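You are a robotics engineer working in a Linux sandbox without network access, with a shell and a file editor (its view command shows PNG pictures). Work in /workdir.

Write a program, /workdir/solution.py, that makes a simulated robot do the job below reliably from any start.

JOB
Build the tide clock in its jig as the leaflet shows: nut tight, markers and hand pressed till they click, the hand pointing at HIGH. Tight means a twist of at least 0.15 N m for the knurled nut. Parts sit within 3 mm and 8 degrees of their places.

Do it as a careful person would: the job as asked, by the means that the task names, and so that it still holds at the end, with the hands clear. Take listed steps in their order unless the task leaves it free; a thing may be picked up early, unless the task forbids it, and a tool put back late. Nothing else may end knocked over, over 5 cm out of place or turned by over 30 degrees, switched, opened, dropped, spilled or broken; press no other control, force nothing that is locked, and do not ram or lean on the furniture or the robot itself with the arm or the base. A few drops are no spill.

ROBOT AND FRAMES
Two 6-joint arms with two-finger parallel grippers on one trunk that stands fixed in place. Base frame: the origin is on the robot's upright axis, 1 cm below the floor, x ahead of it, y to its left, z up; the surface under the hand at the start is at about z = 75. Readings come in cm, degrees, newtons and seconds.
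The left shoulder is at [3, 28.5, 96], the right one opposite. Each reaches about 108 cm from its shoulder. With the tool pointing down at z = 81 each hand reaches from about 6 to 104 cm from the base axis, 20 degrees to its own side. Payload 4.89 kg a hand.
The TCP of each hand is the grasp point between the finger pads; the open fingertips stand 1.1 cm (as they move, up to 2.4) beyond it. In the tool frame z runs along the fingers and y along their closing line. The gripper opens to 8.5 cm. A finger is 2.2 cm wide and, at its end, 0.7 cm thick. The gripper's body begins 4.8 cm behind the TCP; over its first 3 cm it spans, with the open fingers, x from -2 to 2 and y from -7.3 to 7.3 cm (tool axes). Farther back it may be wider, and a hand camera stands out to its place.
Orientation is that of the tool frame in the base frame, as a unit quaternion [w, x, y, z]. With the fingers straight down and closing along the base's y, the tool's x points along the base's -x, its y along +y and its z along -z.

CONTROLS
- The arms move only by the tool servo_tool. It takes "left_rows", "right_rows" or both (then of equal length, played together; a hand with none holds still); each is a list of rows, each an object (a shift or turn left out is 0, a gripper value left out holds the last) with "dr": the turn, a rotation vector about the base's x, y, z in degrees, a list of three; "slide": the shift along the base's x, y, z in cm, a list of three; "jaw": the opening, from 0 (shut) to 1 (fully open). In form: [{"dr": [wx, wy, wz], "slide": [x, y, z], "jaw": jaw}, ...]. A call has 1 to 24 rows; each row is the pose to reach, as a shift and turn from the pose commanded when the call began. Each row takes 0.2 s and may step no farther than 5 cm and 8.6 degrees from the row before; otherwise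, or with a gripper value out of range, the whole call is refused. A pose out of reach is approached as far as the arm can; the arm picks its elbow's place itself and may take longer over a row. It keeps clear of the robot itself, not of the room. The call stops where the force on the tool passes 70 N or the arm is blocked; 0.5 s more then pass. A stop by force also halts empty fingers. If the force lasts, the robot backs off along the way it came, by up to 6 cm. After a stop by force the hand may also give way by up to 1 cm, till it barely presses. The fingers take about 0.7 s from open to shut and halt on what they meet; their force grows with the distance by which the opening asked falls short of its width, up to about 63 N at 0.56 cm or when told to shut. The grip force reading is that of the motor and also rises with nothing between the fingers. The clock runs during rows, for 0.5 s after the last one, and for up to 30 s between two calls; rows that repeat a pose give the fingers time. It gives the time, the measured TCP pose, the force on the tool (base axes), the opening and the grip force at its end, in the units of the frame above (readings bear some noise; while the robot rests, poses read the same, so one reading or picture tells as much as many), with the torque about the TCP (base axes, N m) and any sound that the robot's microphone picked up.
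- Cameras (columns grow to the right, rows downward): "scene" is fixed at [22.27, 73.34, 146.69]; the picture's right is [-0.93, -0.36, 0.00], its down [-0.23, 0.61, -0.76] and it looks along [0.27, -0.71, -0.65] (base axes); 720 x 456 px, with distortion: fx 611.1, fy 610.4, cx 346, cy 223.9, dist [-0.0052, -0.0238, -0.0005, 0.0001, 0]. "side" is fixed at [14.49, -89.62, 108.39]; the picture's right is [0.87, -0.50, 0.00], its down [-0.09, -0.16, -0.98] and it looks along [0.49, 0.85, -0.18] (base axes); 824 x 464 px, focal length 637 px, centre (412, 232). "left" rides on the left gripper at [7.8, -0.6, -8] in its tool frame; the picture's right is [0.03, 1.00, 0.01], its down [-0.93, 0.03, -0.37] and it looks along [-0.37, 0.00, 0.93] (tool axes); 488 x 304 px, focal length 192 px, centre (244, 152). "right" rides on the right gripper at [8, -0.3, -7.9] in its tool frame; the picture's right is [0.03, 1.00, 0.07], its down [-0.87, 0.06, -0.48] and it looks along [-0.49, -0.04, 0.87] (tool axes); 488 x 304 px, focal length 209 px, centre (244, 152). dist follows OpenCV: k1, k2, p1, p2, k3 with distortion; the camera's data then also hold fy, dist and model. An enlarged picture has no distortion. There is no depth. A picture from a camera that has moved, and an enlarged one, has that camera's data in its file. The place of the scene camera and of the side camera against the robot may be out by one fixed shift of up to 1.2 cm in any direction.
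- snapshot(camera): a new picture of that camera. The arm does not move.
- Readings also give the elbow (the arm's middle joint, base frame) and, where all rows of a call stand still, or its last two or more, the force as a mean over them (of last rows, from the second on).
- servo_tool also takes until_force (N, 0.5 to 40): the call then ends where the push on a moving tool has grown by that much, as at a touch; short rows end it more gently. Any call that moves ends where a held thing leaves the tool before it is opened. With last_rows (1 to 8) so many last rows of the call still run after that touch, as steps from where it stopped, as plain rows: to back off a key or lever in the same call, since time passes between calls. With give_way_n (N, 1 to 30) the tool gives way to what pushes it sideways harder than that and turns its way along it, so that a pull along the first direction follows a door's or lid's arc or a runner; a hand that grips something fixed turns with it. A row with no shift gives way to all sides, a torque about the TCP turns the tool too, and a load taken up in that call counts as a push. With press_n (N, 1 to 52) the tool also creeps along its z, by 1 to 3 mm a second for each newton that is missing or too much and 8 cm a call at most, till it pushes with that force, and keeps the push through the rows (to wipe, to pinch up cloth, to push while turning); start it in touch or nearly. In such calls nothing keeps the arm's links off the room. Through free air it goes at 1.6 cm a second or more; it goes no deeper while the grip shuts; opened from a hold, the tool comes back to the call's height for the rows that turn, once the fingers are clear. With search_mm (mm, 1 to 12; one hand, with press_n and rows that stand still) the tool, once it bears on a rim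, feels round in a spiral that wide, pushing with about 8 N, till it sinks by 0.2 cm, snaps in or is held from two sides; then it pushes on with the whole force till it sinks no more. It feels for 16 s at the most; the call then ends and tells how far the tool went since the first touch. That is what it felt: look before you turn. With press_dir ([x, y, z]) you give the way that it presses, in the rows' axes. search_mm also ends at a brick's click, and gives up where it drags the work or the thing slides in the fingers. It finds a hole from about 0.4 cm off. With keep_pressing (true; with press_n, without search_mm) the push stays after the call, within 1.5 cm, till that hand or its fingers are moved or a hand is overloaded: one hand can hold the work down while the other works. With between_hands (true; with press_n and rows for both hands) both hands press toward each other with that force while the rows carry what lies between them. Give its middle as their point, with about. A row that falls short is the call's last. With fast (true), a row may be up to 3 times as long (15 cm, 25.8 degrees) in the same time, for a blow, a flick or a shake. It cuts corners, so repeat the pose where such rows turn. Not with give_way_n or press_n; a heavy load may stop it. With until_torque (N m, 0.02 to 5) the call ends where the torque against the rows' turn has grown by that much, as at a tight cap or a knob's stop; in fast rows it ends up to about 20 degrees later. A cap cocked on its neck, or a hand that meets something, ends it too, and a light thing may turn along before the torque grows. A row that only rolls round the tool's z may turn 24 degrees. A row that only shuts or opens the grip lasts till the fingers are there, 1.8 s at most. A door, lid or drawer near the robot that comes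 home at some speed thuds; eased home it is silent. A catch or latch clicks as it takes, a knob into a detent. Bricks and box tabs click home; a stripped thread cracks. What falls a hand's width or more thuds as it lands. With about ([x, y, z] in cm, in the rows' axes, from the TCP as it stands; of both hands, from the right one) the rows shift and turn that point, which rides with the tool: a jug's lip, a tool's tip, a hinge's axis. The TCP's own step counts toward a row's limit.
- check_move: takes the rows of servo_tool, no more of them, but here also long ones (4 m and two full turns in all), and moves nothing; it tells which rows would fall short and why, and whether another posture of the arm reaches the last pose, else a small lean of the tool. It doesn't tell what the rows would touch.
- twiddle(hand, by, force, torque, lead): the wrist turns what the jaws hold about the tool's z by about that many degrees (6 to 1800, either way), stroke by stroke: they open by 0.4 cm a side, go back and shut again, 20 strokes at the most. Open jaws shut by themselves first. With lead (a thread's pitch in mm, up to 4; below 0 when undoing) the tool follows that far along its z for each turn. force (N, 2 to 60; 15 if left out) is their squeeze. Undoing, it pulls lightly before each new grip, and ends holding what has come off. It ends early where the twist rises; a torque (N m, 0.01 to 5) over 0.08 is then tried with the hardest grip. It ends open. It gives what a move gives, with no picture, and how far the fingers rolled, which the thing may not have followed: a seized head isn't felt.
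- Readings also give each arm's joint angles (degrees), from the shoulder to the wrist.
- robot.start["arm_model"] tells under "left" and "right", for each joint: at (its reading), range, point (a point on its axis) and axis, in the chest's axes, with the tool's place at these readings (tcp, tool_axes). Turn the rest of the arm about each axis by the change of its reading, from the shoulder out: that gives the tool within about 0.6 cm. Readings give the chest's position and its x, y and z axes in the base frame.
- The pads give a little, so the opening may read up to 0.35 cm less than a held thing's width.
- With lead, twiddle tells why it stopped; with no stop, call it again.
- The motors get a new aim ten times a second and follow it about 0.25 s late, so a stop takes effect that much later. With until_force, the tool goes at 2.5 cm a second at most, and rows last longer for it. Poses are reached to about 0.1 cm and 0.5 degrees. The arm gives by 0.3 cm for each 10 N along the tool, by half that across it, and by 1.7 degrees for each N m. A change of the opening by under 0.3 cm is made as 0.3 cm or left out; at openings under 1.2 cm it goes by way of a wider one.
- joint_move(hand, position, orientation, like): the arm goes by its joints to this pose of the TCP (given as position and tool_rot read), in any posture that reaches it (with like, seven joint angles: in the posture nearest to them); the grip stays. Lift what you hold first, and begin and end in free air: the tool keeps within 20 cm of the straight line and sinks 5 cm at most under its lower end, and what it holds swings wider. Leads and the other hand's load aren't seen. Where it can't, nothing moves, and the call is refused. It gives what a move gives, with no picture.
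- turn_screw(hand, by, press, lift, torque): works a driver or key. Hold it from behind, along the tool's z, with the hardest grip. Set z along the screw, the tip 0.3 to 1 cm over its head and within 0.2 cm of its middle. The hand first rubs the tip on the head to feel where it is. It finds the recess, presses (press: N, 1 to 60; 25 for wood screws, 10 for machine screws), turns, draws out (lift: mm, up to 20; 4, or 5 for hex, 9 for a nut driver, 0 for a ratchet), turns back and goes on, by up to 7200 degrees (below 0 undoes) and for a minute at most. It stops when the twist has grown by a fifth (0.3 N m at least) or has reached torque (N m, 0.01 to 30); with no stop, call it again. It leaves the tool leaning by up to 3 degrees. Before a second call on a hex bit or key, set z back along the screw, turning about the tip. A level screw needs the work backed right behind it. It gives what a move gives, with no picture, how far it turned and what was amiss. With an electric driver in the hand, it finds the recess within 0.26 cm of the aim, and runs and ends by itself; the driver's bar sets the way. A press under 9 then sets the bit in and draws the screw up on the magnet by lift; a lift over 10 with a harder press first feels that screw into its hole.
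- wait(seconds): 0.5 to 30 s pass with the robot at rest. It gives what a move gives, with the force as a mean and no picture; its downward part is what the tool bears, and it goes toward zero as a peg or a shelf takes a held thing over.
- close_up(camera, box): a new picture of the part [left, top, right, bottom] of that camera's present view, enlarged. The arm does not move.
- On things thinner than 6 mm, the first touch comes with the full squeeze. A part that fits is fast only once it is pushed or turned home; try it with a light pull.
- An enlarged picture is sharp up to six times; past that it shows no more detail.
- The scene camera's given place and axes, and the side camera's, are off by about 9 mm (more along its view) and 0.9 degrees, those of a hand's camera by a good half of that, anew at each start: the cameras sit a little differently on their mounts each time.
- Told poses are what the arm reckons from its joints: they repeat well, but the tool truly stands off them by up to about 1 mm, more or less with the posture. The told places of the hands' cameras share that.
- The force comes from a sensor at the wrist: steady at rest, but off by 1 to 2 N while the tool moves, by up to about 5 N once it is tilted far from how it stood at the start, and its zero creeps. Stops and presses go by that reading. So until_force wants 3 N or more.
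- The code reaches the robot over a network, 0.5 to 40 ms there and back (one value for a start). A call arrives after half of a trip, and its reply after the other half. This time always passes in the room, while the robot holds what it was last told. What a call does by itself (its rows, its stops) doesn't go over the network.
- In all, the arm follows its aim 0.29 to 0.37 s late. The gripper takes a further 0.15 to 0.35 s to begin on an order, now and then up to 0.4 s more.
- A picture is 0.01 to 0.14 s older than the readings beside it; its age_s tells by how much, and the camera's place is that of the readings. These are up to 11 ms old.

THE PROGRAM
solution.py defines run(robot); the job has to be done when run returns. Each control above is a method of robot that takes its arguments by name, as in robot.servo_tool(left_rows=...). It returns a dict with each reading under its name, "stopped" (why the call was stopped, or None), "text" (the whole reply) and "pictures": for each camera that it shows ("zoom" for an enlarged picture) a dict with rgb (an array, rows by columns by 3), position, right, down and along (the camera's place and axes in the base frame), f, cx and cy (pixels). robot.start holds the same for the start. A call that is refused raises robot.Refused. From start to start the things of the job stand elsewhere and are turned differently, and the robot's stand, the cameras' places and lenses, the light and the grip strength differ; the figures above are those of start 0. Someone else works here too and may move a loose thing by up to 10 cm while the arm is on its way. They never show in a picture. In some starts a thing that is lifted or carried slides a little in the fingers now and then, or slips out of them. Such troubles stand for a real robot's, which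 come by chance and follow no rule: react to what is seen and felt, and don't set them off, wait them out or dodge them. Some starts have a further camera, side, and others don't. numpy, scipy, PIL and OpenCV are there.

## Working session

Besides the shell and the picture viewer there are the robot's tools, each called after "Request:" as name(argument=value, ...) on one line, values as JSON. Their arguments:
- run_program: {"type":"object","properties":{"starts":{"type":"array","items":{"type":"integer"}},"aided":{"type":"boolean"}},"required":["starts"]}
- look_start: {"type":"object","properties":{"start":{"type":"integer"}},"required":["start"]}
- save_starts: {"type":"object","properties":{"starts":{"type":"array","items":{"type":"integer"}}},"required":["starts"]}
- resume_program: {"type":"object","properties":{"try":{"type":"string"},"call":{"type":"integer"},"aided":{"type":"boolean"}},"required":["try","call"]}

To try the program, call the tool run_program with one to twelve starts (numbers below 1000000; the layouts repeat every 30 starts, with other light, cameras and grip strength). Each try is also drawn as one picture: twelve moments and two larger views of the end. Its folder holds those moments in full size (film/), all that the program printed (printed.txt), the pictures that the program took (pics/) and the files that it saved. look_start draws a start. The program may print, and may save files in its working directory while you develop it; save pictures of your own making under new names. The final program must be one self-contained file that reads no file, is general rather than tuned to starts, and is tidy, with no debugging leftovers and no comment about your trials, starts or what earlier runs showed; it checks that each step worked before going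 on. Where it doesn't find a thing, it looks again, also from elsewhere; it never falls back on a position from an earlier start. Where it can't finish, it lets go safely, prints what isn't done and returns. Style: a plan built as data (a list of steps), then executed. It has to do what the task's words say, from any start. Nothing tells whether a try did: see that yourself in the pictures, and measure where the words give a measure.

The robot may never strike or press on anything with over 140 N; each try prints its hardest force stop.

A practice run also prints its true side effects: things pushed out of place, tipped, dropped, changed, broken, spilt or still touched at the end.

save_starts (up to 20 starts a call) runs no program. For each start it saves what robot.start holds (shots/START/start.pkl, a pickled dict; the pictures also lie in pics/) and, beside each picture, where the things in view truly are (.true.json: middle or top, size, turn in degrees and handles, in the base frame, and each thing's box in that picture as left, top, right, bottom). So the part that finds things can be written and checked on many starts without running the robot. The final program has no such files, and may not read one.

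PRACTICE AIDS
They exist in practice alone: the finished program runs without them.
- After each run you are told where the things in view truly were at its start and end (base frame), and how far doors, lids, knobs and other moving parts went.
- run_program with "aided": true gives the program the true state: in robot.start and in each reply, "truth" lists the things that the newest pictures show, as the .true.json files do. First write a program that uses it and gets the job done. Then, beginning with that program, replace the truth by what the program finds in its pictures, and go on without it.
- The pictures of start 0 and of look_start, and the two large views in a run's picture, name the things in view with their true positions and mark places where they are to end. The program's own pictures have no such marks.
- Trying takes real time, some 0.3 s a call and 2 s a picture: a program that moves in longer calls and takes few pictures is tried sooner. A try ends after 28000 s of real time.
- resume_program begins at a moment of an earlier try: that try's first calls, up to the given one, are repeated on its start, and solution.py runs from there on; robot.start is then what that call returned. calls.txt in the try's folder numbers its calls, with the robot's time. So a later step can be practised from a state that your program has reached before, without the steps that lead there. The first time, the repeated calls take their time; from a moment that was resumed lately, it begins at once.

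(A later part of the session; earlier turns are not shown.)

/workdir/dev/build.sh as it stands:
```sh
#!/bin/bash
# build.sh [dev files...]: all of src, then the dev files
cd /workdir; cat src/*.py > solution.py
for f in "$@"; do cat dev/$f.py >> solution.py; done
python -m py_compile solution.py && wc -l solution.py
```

```bash
cd /workdir; cat src/65_dial.py src/70_job.py src/80_run.py
```

```text
# ---------------------------------------------------------------- carrying the dial between both hands

SPREAD = 7.0                                # the fingers' opening along the dial's edge
SQUEEZE = 11.0                              # newtons
SAFE_OVERHANG = 2.2                         # how far the dial may be slid on its block
DIAL_ENTRY = SPINDLE_TOP - CASE_HEIGHT
# How far a hand leans outward and along the edge, and how high over the dial's underside its fingers' corners bear.
STANCES = ((12, 0, -0.25), (4, 0, -0.25), (12, 7, -0.1), (12, -7, -0.1), (25, 0, 0.35), (10, 0, 0.8), (40, 0, 0.4),
           (0, 10, 0.4), (0, -10, 0.4), (-4, 0, 0.85))


def edge_grip(scale, side, facing, lean, sway, level):
    """The dial's pose in the frame of a hand that bears on one edge, its camera facing in (1) or out (-1)."""
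    R = turn(Y * lean) @ turn(X * sway) @ tool(90 - 90 * facing)
    corners = box((0.75 * facing,), (-SPREAD / 2, SPREAD / 2), (fingertip(SPREAD) - 0.35,)) @ R.T
    corner = corners[corners[:, 2].argmax()] * [1, 0, 1]
    hand = Pose(np.array([scale * DIAL_HALF + 0.35, 0, level - scale * DIAL_THICK]) - corner, R)
    return hand.holding(Pose(np.zeros(3), turn(-Z * side), scale))


def inward(grip):
    """The direction from a hand to the dial's middle, in the tool's frame."""
    return unit(grip.p - grip.axis * (grip.p @ grip.axis))


def apart(grips, gap):
    return {arm: grip.shifted(gap * inward(grip)) for arm, grip in grips.items()}


def dial_ways(bench, start, goal):
    """The corners of the dial's way over the spindle, turning either way round."""
    top = max(start.p[2] + 2.0, goal.p[2] + 2.0, bench.jig.world(Z * (SPINDLE_TOP + DIAL_THICK))[2] + 1.8)
    angle = wrap(goal.yaw - start.yaw)
    for whole in (angle, angle - 360 * np.sign(angle))[:1 + (abs(angle) > 150)]:
        yield tuple(Pose(np.r_[start.towards(goal, t).p[:2], top], turn(Z * (start.yaw + t * whole)), start.s)
                    for t in (0, 0.5, 1))


def dial_plans(bench, start, goal, limit):
    """Grips for both hands with the way on which they can carry the dial, the surest first.

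    The line between the hands turns by no more than `limit` degrees from straight across.
    """
    obstacles, plans = bench.obstacles(DIAL_BODY), []
    for way, side in itertools.product(dial_ways(bench, start, goal), (0, 90, 180, 270)):
        stations, options = glide(start, (start,) + way + (goal,), 4.0), {}
        crossing = max(abs(wrap(station.yaw + side - 90)) for station in stations)
        corners = np.vstack([station.world(DIAL_BODY) for station in glide(way[0], way, 4.0)])
        if crossing > limit or obstacles.distance(corners).min() < 0.5:
            continue
        for arm in bench.rig.arms:
            options[arm] = []
            for (rank, stance), facing in itertools.product(enumerate(STANCES), (1, -1)):
                grip = edge_grip(start.s, side + 90 - 90 * arm.sign, facing, *stance)
                first, last = (end.holder(grip.shifted(gap * inward(grip))) for end, gap in ((start, 1.2), (goal, 0.4)))
                poses = [first.shifted(4 * Z), first] + [station.holder(grip) for station in stations] + [last]
                if (all(map(arm.reaches, poses)) and np.abs(np.diff([arm.roll(pose) for pose in poses])).max() < 90
                        and all(obstacles.room(arm, pose, SPREAD) > 0.1 for pose in poses)):
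                    options[arm].append((rank, grip, poses))
        for left, right in itertools.product(*options.values()):
            plans.append((left[0] + right[0] + (crossing / 60) ** 2, way, left, right))
    for _, way, left, right in sorted(plans, key=lambda plan: plan[0]):
        if all(bench.rig.can_follow({arm: thinned(arm.path(arm.aim, poses[0]), 6) + thinned(poses[phase::3], 18)
                                     for arm, (_, _, poses) in zip(bench.rig.arms, (left, right))})
               for phase in range(3)):
            note("dial plan", _, left[0], right[0], left[2][0], right[2][0])
            yield {bench.left: left[1], bench.right: right[1]}, way


def next_dial_move(bench, seat):
    """Grips, way, goal and height of first touch for the dial's next move, if both hands can get at it.

    That is to its seat, or first a turn on the spot where the arms would cross too far. Where the dial's block
    leaves the fingers no room, they let it slide down the last bit of the spindle.
    """
    dial = bench.dial
    angle = wrap(seat.yaw - dial.yaw)
    for to_seat, on_the_spot, short in ((110, 55, 0), (140, 100, 0), (180, 180, 0), (180, 0, 1.2)):
        turns = [(dial.spun(step * np.sign(angle)), on_the_spot, 0.5) for step in np.arange(abs(angle), 15, -10)]
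        for goal, limit, entry in [(seat.shifted(short * Z), to_seat, DIAL_ENTRY - short)] + turns:
            for grips, way in dial_plans(bench, dial, goal, limit):
                return grips, way, goal, entry
    return None


def coax_dial(bench):
    """Slides the dial a little over its block with the left hand, to bring it into the right one's reach."""
    arm, dial, obstacles = bench.left, bench.dial, bench.obstacles(DIAL_BODY)
    for side in sorted((0, 90, 180, 270), key=lambda side: dial.spun(side).local(bench.right.shoulder)[0])[:2]:
        outward = dial.spun(side).R[:, 0]
        goal = dial.shifted(-2 * outward)
        poses = [dial.holder(edge_grip(dial.s, side, facing, lean, 0, 0.3)).shifted(1.2 * outward)
                 for lean in (0, -8, -16) for facing in (1, -1)]
        poses = [pose for pose in poses if obstacles.crowding(arm, pose, SPREAD) < np.inf]
        if poses and np.abs((goal.p - bench.pedestal.p) @ bench.jig.R).max() < SAFE_OVERHANG:
            if not arm.go(bench.hover(arm, poses, 4.0, SPREAD), stride=0.4, until_force=5):
                raise Setback("the fingers met something beside the dial")
            arm.go(*(arm.aim.shifted(-depth * outward) for depth in (3.2, 2.2)), stride=0.25)
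            arm.shift(4 * Z, stride=0.8)
            bench.dial = goal
            return
    raise Setback("the hands cannot both get at the dial")


def squeezing_force(grips, unloaded):
    return np.mean([(unloaded[arm] - arm.pose.R.T @ arm.force) @ inward(grip) for arm, grip in grips.items()])


def squeeze(rig, grips, dial, unloaded):
    """Moves the hands together or apart till they hold the dial firmly; returns the new grips."""
    for _ in range(12):
        force = squeezing_force(grips, unloaded)
        note("squeeze", force)
        if abs(force - SQUEEZE) < 2.5:
            return grips
        grips = apart(grips, np.clip((force - SQUEEZE) / 35, -0.2, 0.2))
        rig.play({arm: [dial.holder(grip)] * 2 for arm, grip in grips.items()})
    raise Setback("the dial is not between the hands")


def dial_in_view(arm, expected):
    """The dial's pose as the camera of a hand at its edge sees it."""
    pose, share = fit([arm.picture()], expected, face_outline, (0.3, 0.3, 0.1, 1, 1, 2, 0), (8, 4, 2, 2))
    note("dial in view", pose.p - expected.p, turn_between(expected.R, pose.R), share)
    if share < 0.5:
        raise Setback("the dial is not where it should be")
    return pose


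def flank_dial(bench, grips):
    """Lowers the hands on either side of the dial."""
    wide = {arm: bench.dial.holder(grip) for arm, grip in apart(grips, 1.2).items()}
    for arm, pose in wide.items():
        bench.travel(arm, pose.shifted(4 * Z), SPREAD)
    if norm(dial_in_view(bench.left, bench.dial).p - bench.dial.p) > 0.4:
        raise Setback("the dial has been moved")
    if not bench.rig.play({arm: glide(arm.aim, (pose,), 0.4) for arm, pose in wide.items()}, until_force=5):
        raise Setback("the fingers met something beside the dial")


def move_dial(bench, grips, way, goal, entry):
    """Takes the dial between both hands and sets it down at the goal, or else back where it was."""
    rig, start, passed = bench.rig, bench.dial, []
    flank_dial(bench, grips)
    unloaded = {arm: arm.pose.R.T @ arm.force for arm in grips}
    bench.left.dial = bench.right.dial = None
    try:
        rig.play({arm: glide(arm.aim, (start.holder(grip),), 0.25) for arm, grip in grips.items()})
        grips = squeeze(rig, grips, start, unloaded)
        for corner in way:
            carry(rig, grips, corner, stride=0.8)
            passed.append(corner)
            grips = squeeze(rig, grips, corner, unloaded)
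        seen = dial_in_view(bench.left, way[-1])
        grips = {arm: arm.aim.holding(seen) for arm in grips}
        if not feel_in(rig, grips, goal, entry, 0.4, -0.3):
            raise Setback("the dial did not go into its place")
        bench.dial = goal
    except Setback:
        if passed and squeezing_force(grips, unloaded) > SQUEEZE / 3:
            carry(rig, grips, *passed[::-1], stride=0.8)
            feel_in(rig, grips, start, 0.5, np.inf, -0.3)
        raise
    finally:
        aside = {arm: arm.aim.shifted(-0.85 * arm.aim.R @ inward(grip)) for arm, grip in grips.items()}
        rig.play({arm: glide(arm.aim, (pose, pose.shifted(6 * Z)), 0.5) for arm, pose in aside.items()})


# ---------------------------------------------------------------- the steps of the job

NUT_START, NUT_TORQUE, THREAD_PITCH = 0.85, 0.25, 1.0   # cm over the dial's face, N m, mm
HAND_LOOSE, HAND_SEAT = 1.57, 1.17                      # cm over the dial's face
HARDEST_PRESS = 58.0
ATTEMPTS = 7

Step = collections.namedtuple("Step", "title action arguments", defaults=[()])


def fit_movement(bench):
    part = bring(bench, "movement", None)
    let_go(bench.arm)
    views = from_two_sides(bench, bench.arm, bench.jig.p + 2 * Z, 22, 13)
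    part.pose, share = fit(views, part.pose, movement_outline, (0.3, 0.3, 0.3, 3, 3, 3, 0), (8, 4, 2, 2), "hues")
    off = bench.jig.holding(part.pose)
    note("movement sits", off, share)
    if share < 0.4 or norm(off.p[:2]) > 0.35 or off.p[2] > 0.3 or norm(turn_between(np.eye(3), off.R)) > 4:
        raise Setback("the movement does not sit in the jig's pocket")
    part.fitted = True


def fit_dial(bench):
    seat = Pose(bench.jig.world(Z * (CASE_HEIGHT + DIAL_THICK)), bench.jig.R, bench.scale)
    seat.p[:2] = (seat.p[:2] + bench.parts[0].pose.world(Z * THREAD_TOP)[:2]) / 2
    for _ in range(7):
        bench.park(bench.right)
        bench.arm = bench.left
        try:
            measure_dial(bench, bench.left)
        except Setback:
            find_dial(bench, bench.left)
            measure_dial(bench, bench.left)
        note("dial off", seat.holding(bench.dial))
        if norm(bench.dial.p - seat.p) < 0.3 and norm(turn_between(bench.dial.R, seat.R)) < 2.5:
            return
        move = next_dial_move(bench, seat)
        if move:
            move_dial(bench, *move)
        else:
            coax_dial(bench)
    raise Setback("the dial does not lie in the jig")


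def waiting(bench, name):
    """The part of this name that stands at its seat and is not yet made fast, if there is one."""
    return next((part for part in bench.parts if part.name == name and not part.fitted), None)


def set_in(bench, name, place):
    """Sets a part loosely at its place on the dial, unless it is there already."""
    part = waiting(bench, name)
    if not part:
        part = bring(bench, name, place)
        let_go(bench.arm)
    part.pose = part.seat = bench.seat(place)
    return part


def fit_washer(bench):
    part = set_in(bench, "washer", np.zeros(3))
    if not stands_there(bench.look(bench.arm, part.middle, 19, 6, Z - 0.3 * X), part, 0.45):
        raise Setback("the washer does not lie on the dial")
    part.fitted = True


def feel_nut(arm):
    """The height of the nut's top, felt with the fingers on either side of the spindle."""
    arm.shift(1.5 * Z, stride=0.8)
    arm.set_jaws(1.35)
    arm.shift(-1.5 * Z, stride=0.2, until_force=4)
    top = arm.pose.world(pad_rim(arm.opening))[:, 2].min()
    note("nut top", top - arm.dial.p[2] - arm.dial.s * (WASHER_THICK + NUT_THICK))
    arm.shift(3 * Z, stride=0.8)
    return top


def fit_nut(bench):
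    part = waiting(bench, "nut") or bring(bench, "nut", Z * NUT_START)
    arm, height = bench.arm, NUT_START
    R = tool(arm.aim.yaw + 180)
    if not arm.held:
        bench.travel(arm, pinch(bench.dial.world(4 * Z), R, 0.25, 2 * NUT_RADIUS))
    arm.held = part.grip = None
    part.pose = part.seat = bench.seat(Z * WASHER_THICK)
    for _ in range(7):
        arm.go(pinch(bench.dial.world(Z * (height + 0.48)), R, 0.25, 2 * NUT_RADIUS), stride=0.25,
               opening=2 * NUT_RADIUS + 0.9)
        reply = bench.rig.call("twiddle", hand=arm.side, by=1800, force=20, torque=NUT_TORQUE, lead=THREAD_PITCH)
        arm.aim, height = arm.pose, max(WASHER_THICK, height - 0.3)
        arm.set_jaws(2 * NUT_RADIUS + 0.9)
        if "torque asked" in str(reply["stopped"]):
            break
    else:
        raise Setback("the nut does not come tight")
    if feel_nut(arm) > part.pose.world(Z * NUT_THICK)[2] + 0.4:
        raise Setback("the nut is not down on the washer")
    bench.left.dial = bench.right.dial = None
    measure_dial(bench, arm)
    part.fitted = True


def push_till_click(rig, arm, part):
    """Presses down harder and harder till the part has clicked, and eases off again."""
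    start = arm.pose
    unloaded = arm.force[2] - 25 * (start.p[2] - arm.aim.p[2])
    while rig.clicks == part.clicks and arm.force[2] - unloaded < HARDEST_PRESS and start.p[2] - arm.pose.p[2] < 1.0:
        if not arm.shift(-0.3 * Z):
            break
    arm.go(Pose(np.r_[arm.aim.p[:2], arm.pose.p[2]], arm.aim.R), stride=0.8)


def press_home(bench, part, height, travel):
    """Presses a part home with the shut fingers, unless it has clicked already or has more than `travel` to go."""
    rig, arm, top = bench.rig, bench.arm, part.pose.world(Z * height)
    if rig.clicks == part.clicks:
        if bench.touch(arm, top, part) < top[2] + travel:
            note("proud", arm.pose.world(pad_rim(0.0))[:, 2].min() - top[2])
            push_till_click(rig, arm, part)
        note("pressed", arm.pose.world(pad_rim(0.0))[:, 2].min() - top[2])
        arm.shift(3 * Z)
    if rig.clicks == part.clicks:
        part.seat = None
        raise Setback("the %s did not click" % part.name)
    part.fitted = True


def fit_marker(bench, hour, colour):
    press_home(bench, set_in(bench, colour + " marker", HOURS[hour]), HEAD_HEIGHT, 0.6)


def hand_error(bench, view):
    """The angle from HIGH to where the hand on the spindle points."""
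    seat, along = bench.seat(Z * HAND_SEAT), np.linspace(2.2, 4.6, 12)[:, None]
    reddest = max(ring(1.0, 0.0, 180), key=lambda way: tint_at(view, seat.world(along * way + 0.2 * Z)) @ [1.0, 0.2])
    fits = (fit_part([view], "hand", seat.spun(spin), (0.1, 0.1, 0, 0, 0, 5, 0), (8, 4, 2, 2))
            for spin in (0, heading(reddest)))
    hand, share = max(fits, key=lambda found: found[1])
    note("hand", seat.holding(hand), share)
    if share < 0.6:
        raise Setback("the hand is not seen on the spindle")
    return wrap(hand.yaw - seat.yaw)


def grip_on_spindle(bench, arm, middle, radius, sides):
    """Grips the round part whose middle has this pose, with the tool turned from it by one of these angles."""
    width = 2 * radius * bench.scale
    poses = [pinch(middle.p, tool(middle.yaw + side), 0.3, width) for side in sides]
    pose = bench.hover(arm, [pose for pose in poses if abs(arm.roll(pose)) < 140], 2.8, width + 1.2)
    arm.go(pose, stride=0.25)
    arm.set_jaws(0.0)
    if abs(arm.opening - width) > 0.35:
        raise Setback("the part on the spindle was not gripped")


def leave_spindle(arm):
    arm.set_jaws(arm.opening + 1.2)
    arm.shift(3 * Z, stride=0.8)


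def aim_hand(bench, arm, part):
    """Turns the gripped hand till the camera shows it pointing at HIGH."""
    for _ in range(4):
        error = hand_error(bench, arm.picture(part.pose.p, 10))
        if abs(error) < 1.5:
            return
        arm.go(Pose(arm.aim.p, turn(-error * Z) @ arm.aim.R), sweep=3.0)
        part.pose = part.seat = bench.seat(Z * HAND_SEAT)
    raise Setback("the hand could not be aimed")


def fit_hand(bench):
    """Sets the hand on loosely, aims it and presses it home without letting go, for it cannot be turned later."""
    part, seat = set_in(bench, "hand", Z * HAND_LOOSE), bench.seat(Z * HAND_SEAT)
    arm = bench.arm
    part.pose = part.seat = seat.spun(hand_error(bench, bench.look(arm, seat.p, 19, 14, Z - 0.1 * X)))
    if bench.rig.clicks == part.clicks:
        grip_on_spindle(bench, arm, part.pose.shifted(0.8 * bench.scale * Z), HUB_RADIUS, (90, -90, 60, -60))
        aim_hand(bench, arm, part)
        push_till_click(bench.rig, arm, part)
        leave_spindle(arm)
    press_home(bench, part, HUB_HEIGHT, 0.75)


def settle_clock(bench):
    """Feels whether the clock is right down in the jig; if not, it is set in anew by its nut."""
    arm, hand = bench.arm, bench.parts[-1]
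    top = hand.pose.world(Z * HUB_HEIGHT)
    proud = bench.touch(arm, top, hand) - top[2]
    note("hub top", proud)
    arm.shift(3 * Z)
    if proud > 0.27:
        raised = bench.dial.shifted(proud * Z)
        grip_on_spindle(bench, arm, raised.shifted(0.66 * Z), NUT_RADIUS, (0, 180))
        feel_in(bench.rig, {arm: arm.pose.holding(raised)}, bench.dial, POCKET_HEIGHT, 0.1, -0.25)
        leave_spindle(arm)
        raise Setback("the clock does not lie right down in the jig")


def inspect(bench, markers):
    """Checks in a last look that every marker and the hand are as the leaflet shows."""
    view = bench.look(bench.arm, bench.dial.p, 26, 20, Z - 0.1 * X)
    for hour, colour in markers:
        if marker_colour(tint_at(view, bench.dial.world(HOURS[hour] + ring(0.5, 1.3, 12)))) != colour:
            raise Setback("the marker at %d o'clock is not %s" % (hour or 12, colour))
    if abs(hand_error(bench, view)) > 7:
        raise Setback("the hand does not point at HIGH")


def is_at_seat(bench, part):
    if part.kind in ("marker", "hand") and bench.rig.clicks > part.clicks:
        return True
    view, seated = bench.look(bench.arm, part.seat.p, 22, 9), Part(part.kind, part.seat)
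    return stands_there(view, seated) and unlikeness(tint_at(view, seated.middle + ring(0.62)), part.name) < 1.4


def free_hand(bench, arm):
    """Lays down what the hand carries, or else opens it and lifts it off the work."""
    part = arm.held
    if part and arm.opening > HANDLING[part.kind].width * bench.scale - 0.35:
        arm.shift(Z * np.clip(bench.table + 12 - arm.pose.p[2], 0, 4), stride=0.8)
        lay_down(bench, arm)
        return
    if part:
        part.pose = arm.pose.carrying(part.grip)
        arm.held = part.grip = None
    if arm.pose.p[2] < bench.table + 12:
        arm.set_jaws(arm.opening + 0.6)
        arm.shift(4 * Z, stride=0.8)
        arm.aim = arm.pose


def recover(bench):
    """Frees the hands after a setback and drops what is no longer sure."""
    for arm in bench.rig.arms:
        free_hand(bench, arm)
    for part in [part for part in bench.parts if not part.fitted]:
        if part.seat and part.name in TINTS and is_at_seat(bench, part):
            part.pose = part.seat
        else:
            forget(bench, part)


def assembly(marker_steps):
    """The leaflet's steps in their order."""
    markers = [marker for step in marker_steps for marker in step]
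    return [Step("set the movement into the jig", fit_movement),
            Step("lay the dial over the movement", fit_dial),
            Step("look over the small parts", look_over_parts),
            Step("put the washer on", fit_washer),
            Step("screw the nut tight", fit_nut),
            *(Step("press the %s marker in at %d o'clock" % (colour, hour or 12), fit_marker, (hour, colour))
              for hour, colour in markers),
            Step("press the hand on, pointing at HIGH", fit_hand),
            Step("check that the clock lies in the jig", settle_clock),
            Step("check the finished clock", inspect, (markers,))]


def persist(bench, step):
    """Carries out one step, trying again after setbacks."""
    for attempt in range(ATTEMPTS):
        try:
            if attempt:
                recover(bench)
            return step.action(bench, *step.arguments)
        except bench.rig.mishaps as setback:
            print("%s: %s" % (step.title, setback))
            note("SETBACK", step.title, repr(setback), where(setback))
    raise Setback("could not " + step.title)


def stand_down(bench):
    """Lets go of everything and takes both hands away from the work."""
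    for action, arm in itertools.product((free_hand, Bench.park), bench.rig.arms):
        try:
            action(bench, arm)
        except bench.rig.mishaps as setback:
            print("While standing down: %s" % setback)


def run(robot):
    bench = Bench(robot)
    plan = [Step("find the dial, the jig and the leaflet", take_stock), Step("build the clock", None)]
    try:
        plan = assembly(persist(bench, plan[0]))
        while plan:
            persist(bench, plan[0])
            plan.pop(0)
        print("The tide clock is built.")
    except Setback as setback:
        print("Stopped: %s. Not done: %s." % (setback, "; ".join(step.title for step in plan)))
    finally:
        stand_down(bench)
```

```bash
cd /workdir; dev/build.sh trace full stressm; cat src/35_parts.py; cat dev/final.py
```

```text
2557 solution.py
# ---------------------------------------------------------------- finding the small parts


class Spot:
    """Something small on the bench; it has a name once it has been made out."""

    def __init__(self, p, shade, strength, name=None):
        self.p, self.tint, self.strength = p, shade, strength
        self.name, self.seat, self.vain_looks = name, None, 0

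    def doubt(self, name):
        """How unlikely it is to be the part of this name; a marker may show by its stem alone."""
        if self.name:
            return -1.0 if self.name == name else np.inf
        off = unlikeness(self.tint, name)
        if "marker" in name:
            off = min(off, 0.9 + unlikeness(self.tint, "stem"))
        return off + 8 * max(0.0, 0.36 - self.strength) + 0.7 * self.vain_looks


class Part:
    """A part of the kit; while it is held, `grip` is its pose in the tool's frame.

    `down` is the way it was lifted from, in the same frame. Once it is on the way to its `seat`,
    `clicks` is the count of those heard until then.
    """

    def __init__(self, kind, pose, colour=None):
        self.kind, self.pose, self.colour = kind, pose, colour
        self.grip = self.down = self.seat = self.clicks = None
        self.fitted = False

    @property
    def name(self):
        return " ".join(filter(None, (self.colour, self.kind)))

    @property
    def middle(self):
        return self.pose.world(MIDDLES[self.kind])


def marker_outline(view, pose):
    head, stem = silhouette(view, pose, [HEAD, STEM], 3.0)
    if pose.local(view.camera.p)[2] < 0:
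        stem = path_edge(view, pose, hull_of(view, pose, STEM), 3.0)
    return [head, stem]


def head_outline(view, pose):
    return silhouette(view, pose, [HEAD], 3.0)


def nut_outline(view, pose):
    top = NUT_THICK - 0.03 if pose.local(view.camera.p)[2] > 0 else 0.03
    return silhouette(view, pose, [NUT], 9.0) + [path_edge(view, pose, ring(radius, top), 3.0)
                                                 for radius in (HOLE - 0.02, NUT_RADIUS - 0.02)]


def washer_outline(view, pose):
    return [path_edge(view, pose, ring(radius, WASHER_THICK - 0.03), 3.0) for radius in (HOLE, WASHER_RADIUS)]


def hand_outline(view, pose):
    return silhouette(view, pose, BODIES["hand"], 3.0)


def hub_outline(view, pose):
    return silhouette(view, pose, BODIES["hand"], 2.0)[:1]


def movement_outline(view, pose):
    ahead, _, above = pose.local(view.camera.p)
    upturned_side = [CASE[np.argsort(CASE @ pose.R[2])[4:]]] * int(pose.tilt > 60)
    return (silhouette(view, pose, [CASE, HANGER, THREAD])[:1] + silhouette(view, pose, upturned_side, 3.0)
            + silhouette(view, pose, [HANGER, THREAD] + [CASE] * int(ahead < CASE_HALF), 3.0)[:1]
            + silhouette(view, pose, [THREAD, SPINDLE] + [CASE] * int(above < CASE_HEIGHT))[:2])


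OUTLINES = {"marker": marker_outline, "nut": nut_outline, "washer": washer_outline, "hand": hand_outline,
            "movement": movement_outline}


def fit_part(views, kind, pose, spread, reaches, outline=None):
    """Flat parts show best as they are; those with deep shadows show best by their hue."""
    layer = "hues" if kind in ("marker", "movement") else "smooth"
    is_round = kind in ("marker", "nut", "washer") or outline is hub_outline
    return fit(views, pose, outline or OUTLINES[kind], spread, reaches, layer, is_round)


def black_patch(view, near):
    """The outline, in pixels, of the largest patch that is as black as an upper face of the movement's case."""
    black = (norm(tint(view.smooth) - view.white - CASE_TINT, axis=-1) < 0.125) & (view.smooth.mean(-1) < 90)
    black = disc_mean(black * np.float32(view.hidden == 0), round(0.4 * view.pixels_per_cm(near))) > 0.45
    patches = cv2.findContours(black.astype(np.uint8), cv2.RETR_EXTERNAL, cv2.CHAIN_APPROX_NONE)[0]
    return max(patches, key=cv2.contourArea)[:, 0] if patches else view.project(near[None])


def case_postures(views, near, scale):
    """The poses in which the movement may be lying, however it has fallen."""
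    patches = [black_patch(view, near) for view in views]
    top = meeting_point(views, [view.on_plane(patch.mean(0), near) for view, patch in zip(views, patches)])
    rims = [view.on_plane(patch, top) @ [1, 1j, 0] for view, patch in zip(views, patches)]
    yaw = np.angle(sum(((rim - np.roll(rim, 20)) ** 4).sum() for rim in rims), True) / 4
    for side, tilt, spin in itertools.product(range(0, 360, 90), (8, 25, 50, 90, 131), range(0, 360, 90)):
        R = turn(Z * (yaw + side)) @ turn(Y * tilt) @ turn(Z * spin)
        upper = MIDDLES["movement"] + R[2] / (2 * np.abs(R[2]) / np.ptp(CASE, axis=0)).sum()
        if R[2, 0] > -0.9:
            yield Pose(top - scale * R @ upper, R, scale)


def make_out_movement(views, guess):
    """The movement's pose near a level guess, and the share of its outline that is seen."""
    level = locate(views, quarter_turns(guess), movement_outline, 1.2, "hues")
    if level[1] > 0.8:
        return level
    coarse, spread = [view.reduced(2) for view in views], (0.5, 0.5, 0.5, 10, 10, 10, 0)
    fits = [fit_part(coarse, "movement", pose, spread, (10, 7, 5, 3, 2))
            for pose in (level[0], *case_postures(views, guess.world(CASE_HEIGHT * Z), guess.s))]
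    pose, _ = max(fits, key=lambda found: found[1] * evidence(coarse, found[0], movement_outline, "hues"))
    leaning = fit_part(views, "movement", pose, spread, (8, 5, 3, 2))
    note("   level, leaning", level, leaning)
    return leaning if leaning[1] > level[1] + 0.05 else level


def disc_mean(image, radius):
    disc = cv2.getStructuringElement(cv2.MORPH_ELLIPSE, (2 * radius + 1, 2 * radius + 1))
    return cv2.filter2D(image, -1, disc / disc.sum())


def spots_in(view, middle, half):
    """The patches of a small part's size that differ from their surroundings, on the level of a point."""
    cell = 0.1
    steps = np.arange(-half - 2.0, half + 2.0, cell)
    image, valid = view.flat(Pose(middle), steps, steps)
    core, fine = (np.dstack([tint(mean) - view.white, 0.3 * np.log(mean.mean(-1) + 4)]).astype(np.float32)
                  for mean in (disc_mean(image, 7), disc_mean(image, 2)))
    around = ring(15, 0, 12)[:, :2].round().astype(int)
    gaps = [norm(core - np.roll(fine, shift, (0, 1)), axis=-1) for shift in around]
    rough = cv2.GaussianBlur(np.sort(gaps, 0)[1:5].mean(0), (0, 0), 2.5)
    inner = ndimage.minimum_filter(valid, 21) & (np.abs(steps) < half) & (np.abs(steps) < half)[:, None]
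    nearby = np.argwhere(np.ones((13, 13))) - 6
    spots = []
    peaks = (rough == ndimage.maximum_filter(rough, 15)) & (rough > 0.1)
    peaks[len(steps) // 2, len(steps) // 2] = True
    for peak in np.argwhere(peaks & inner):
        centres = (peak + nearby)[:, None, ::-1]
        outside = view.sample(centres + around, fine)
        inside = np.array([view.sample(centres + ring(radius, 0, 8)[:, :2], fine) for radius in (4.2, 7.2)])
        gaps = np.sort(norm(inside[:, :, :, None] - outside[:, None], axis=-1), -1)[..., 1:5].mean(-1)
        strength = np.sort(gaps, -1)[..., :3].mean(-1)
        which, best = np.unravel_index(strength.argmax(), strength.shape)
        if strength.max() > 0.14:
            weights = np.maximum(strength[which] - 0.85 * strength.max(), 0)
            place = steps[0] + cell * (peak + np.average(nearby, 0, weights))
            spots.append(Spot(middle + [*place, 0], np.median(inside[which, best, :, :2], 0), strength.max()))
    return [spot for spot in spots
            if not any(same_spot(spot, other) and other.strength > spot.strength for other in spots)]


def same_spot(one, other, within=1.3):
    return norm((one.p - other.p)[:2]) < within and norm(one.tint - other.tint) < 0.25 + 0.45 * norm(one.tint)


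def unlikeness(shade, name):
    """How far a tint is from that of a part; strong colours vary more, and mostly in depth."""
    usual = chroma(TINTS[name])
    off = (chroma(shade) - usual) * np.exp(-1j * np.angle(usual))
    leeway = np.where(off.real > 0, 0.4, 0.8) if abs(usual) > 0.2 else 1.0
    return np.hypot(leeway * off.real, off.imag) / (0.15 + 0.2 * abs(usual))


def marker_colour(shade):
    return min((name for name in TINTS if "marker" in name), key=lambda name: unlikeness(shade, name)).split()[0]


def tint_at(view, points):
    return tint(view.sample(view.project(points)).mean(0)) - view.white


def hub_and_tip(view, spot):
    """Where the slim thing of a spot's hue is thickest, and its far end, both on the spot's level."""
    cell = 0.06
    steps = np.arange(-8.0, 8.0, cell)
    image, valid = view.flat(Pose(spot.p), steps, steps)
    colour = chroma(tint(image) - view.white)
    red = ndimage.binary_fill_holes((np.abs(np.angle(colour / chroma(spot.tint), True)) < 11) & (np.abs(colour) > 0.42))
    depth = cell * ndimage.distance_transform_edt(red & valid)
    depth *= ~ndimage.maximum_filter(depth > 1.2, round(3.0 / cell))
    labels, offsets = ndimage.label(depth, np.ones((3, 3)))[0].ravel(), box(steps, steps, (0,))
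    own = labels == labels[np.argmin(norm(offsets, axis=1) + 99 * (depth.ravel() < 0.35))]
    hub = np.median(offsets[own & (depth.ravel() >= 0.9 * depth.ravel()[own].max())], 0)
    return spot.p + hub, spot.p + offsets[own][norm(offsets[own] - hub, axis=1).argmax()]


def hand_postures(views, spot, scale):
    """The poses in which the clock's hand may be lying at a spot."""
    hubs, tips = np.swapaxes([hub_and_tip(view, spot) for view in views], 0, 1)
    middle, longest = meeting_point(views, hubs), norm(tips - hubs, axis=1).argmax()
    pointer = POINTER[-4:].mean(0) - MIDDLES["hand"]
    for roll, drop in itertools.product(range(0, 360, 45), (0.0, 0.8)):
        level = middle + turn(X * roll) @ pointer - drop * Z
        way = views[longest].on_plane(views[longest].project(tips[longest]), level) - middle
        R = turn(Z * heading(way)) @ turn(X * roll)
        R = swing(R @ pointer, way) @ R
        yield Pose(middle - scale * R @ MIDDLES["hand"], R, scale)


def postures(piece, views, spot, scale):
    """The poses in which a part may be lying, of which this piece shows as the spot."""
    if piece == "hand":
        return hand_postures(views, spot, scale)
    tilts = {"nut": (0, 90), "washer": (0,)}.get(piece, (0, 65, 90, 120, 180))
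    turns = [turn(Z * yaw) @ turn(Y * tilt) for tilt in tilts for yaw in range(0, 360, 30 if tilt % 180 else 360)]
    return [Pose(spot.p - scale * R @ MIDDLES.get(piece, -Z * STEM_LENGTH / 2), R, scale) for R in turns]


def head_colour(view, pose):
    uv = view.project(pose.world(ring(0.6, 0.6, 16)))
    if pose.local(view.camera.p)[2] < 0:
        uv = uv[np.argsort(depth_in(view, pose, STEM, uv))[:8]]
    return marker_colour(tint(view.sample(uv).mean(0)) - view.white)


def footing(floors, kind, pose):
    """How well a part at this pose rests on the surface below it: 1 at the best, 0 where it would be sunk in."""
    gap = pose.world(BODIES[kind][0])[:, 2].min() - floors.top(pose.world(MIDDLES[kind]) + 0.8 * Z)
    return np.interp(gap, (-1.0, -0.45, 0.45, 0.9), (0.0, 1.0, 1.0, 0.88))


def make_out(views, spot, floors, scale):
    """The small part that a spot turns out to be in close views, or None."""
    sightings = [min((seen for seen in spots_in(view, spot.p, 1.8) if same_spot(spot, seen, 2.5)), default=spot,
                     key=lambda seen: norm(seen.p - spot.p) - 3 * seen.strength) for view in views]
    if all(seen is spot for seen in sightings):
        spot.strength = min(spot.strength, 0.2)
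    places, shades = zip(*((seen.p, seen.tint) for seen in sightings))
    seen = Spot(meeting_point(views, places), np.mean(shades, 0), spot.strength)
    coarse = [view.reduced(max(1, round(view.pixels_per_cm(seen.p) / 20))) for view in views]
    spread, fits = (0.3, 0.3, 0.3, 15, 15, 15, 0), []
    for piece in {name.split()[-1] for name in TINTS if unlikeness(seen.tint, name) < 1.5}:
        kind = "marker" if piece == "stem" else piece
        for guess in postures(piece, views, seen, scale):
            pose, share = fit_part(coarse, kind, guess, spread, (5, 3, 2))
            score = evidence(coarse, pose, OUTLINES[kind], "hues") * share ** 0.5 * footing(floors, kind, pose)
            fits.append((score, kind, pose))
    if not fits:
        return None
    _, kind, pose = max(fits, key=lambda found: found[0])
    pose, share = fit_part(views, kind, pose, spread, (5, 3, 2))
    lean = pose.tilt - 90 * round(pose.tilt / 90)
    level = pose.turned_about(MIDDLES[kind], turn(unit(np.cross(pose.axis, Z)) * lean) @ pose.R)
    level, level_share = fit_part(views, kind, level, (0.2, 0.2, 0.2, 0, 0, 5, 0), (6, 4, 3, 2))
    if abs(lean) < 20 and level_share > share - (0.15 if abs(lean) < 9 else 0.06):
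        pose, share = level, level_share
    if kind == "marker" and pose.tilt < 30:
        headstand = fit_part(views, kind, pose.turned_about(MIDDLES[kind], DOWN), spread, (8, 5, 3, 2))
        note("headstand", share, *headstand)
        pose, share = headstand if headstand[1] > 0.85 * share else (pose, share)
    note("made out", kind, pose, share, seen.tint)
    if share < 0.64 - 0.07 * spot.vain_looks:
        return None
    return Part(kind, pose, head_colour(views[0], pose) if kind == "marker" else None)


"""Builds solution.py from src without the note() statements, and lints it."""
import ast,glob,re,collections,builtins
src=''.join(open(f).read() for f in sorted(glob.glob('/workdir/src/*.py')))
drop=set()
for n in ast.walk(ast.parse(src)):
    if isinstance(n,ast.Expr) and isinstance(n.value,ast.Call) and getattr(n.value.func,'id','')=='note': drop|=set(range(n.lineno,n.end_lineno+1))
out=''.join(l for i,l in enumerate(src.splitlines(True),1) if i not in drop)
open('/workdir/solution.py','w').write(out)
t=ast.parse(out)
for i,l in enumerate(out.split('\n'),1):
    if len(l)>120 or l!=l.rstrip(): print('long/trailing',i)
words=collections.Counter(re.findall(r'[A-Za-z_]\w*',out))
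defined=set(dir(builtins))
for n in ast.walk(t):
    if isinstance(n,(ast.FunctionDef,ast.ClassDef)):
        defined.add(n.name)
        if words[n.name]<2 and n.name!='run': print('unused def',n.name)
    if isinstance(n,ast.Name) and isinstance(n.ctx,ast.Store): defined.add(n.id)
    if isinstance(n,ast.arg): defined.add(n.arg)
    if isinstance(n,ast.alias): defined.add(n.asname or n.name)
    if isinstance(n,ast.ExceptHandler): defined.add(n.name)
    if isinstance(n,ast.FunctionDef):
        st={m.id for m in ast.walk(n) if isinstance(m,ast.Name) and isinstance(m.ctx,ast.Store)}|{a.arg for a in n.args.args}
        ld={m.id for m in ast.walk(n) if isinstance(m,ast.Name) and isinstance(m.ctx,ast.Load)}
        if st-ld-{'_','self'}: print('unused local',n.name,st-ld-{'_','self'})
loads={m.id for m in ast.walk(t) if isinstance(m,ast.Name) and isinstance(m.ctx,ast.Load)}
attrs={m.attr for m in ast.walk(t) if isinstance(m,ast.Attribute) and isinstance(m.ctx,ast.Load)}
print('undefined',loads-defined)
for n in t.body:
    if isinstance(n,ast.Assign): print(*[f'unused const {m.id}\n' for g in n.targets for m in ast.walk(g) if isinstance(m,ast.Name) and m.id not in loads],end='')
    if isinstance(n,ast.FunctionDef) and n.name not in loads: print('unused',n.name)
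    if isinstance(n,ast.ClassDef): print(*[f'unused method {m.name}\n' for m in n.body if isinstance(m,ast.FunctionDef) and m.name not in attrs and m.name[0]!='_'],end='')
print({m.attr for m in ast.walk(t) if isinstance(m,ast.Attribute) and isinstance(m.ctx,ast.Store)}-attrs, out.count('\n'),'lines')
```

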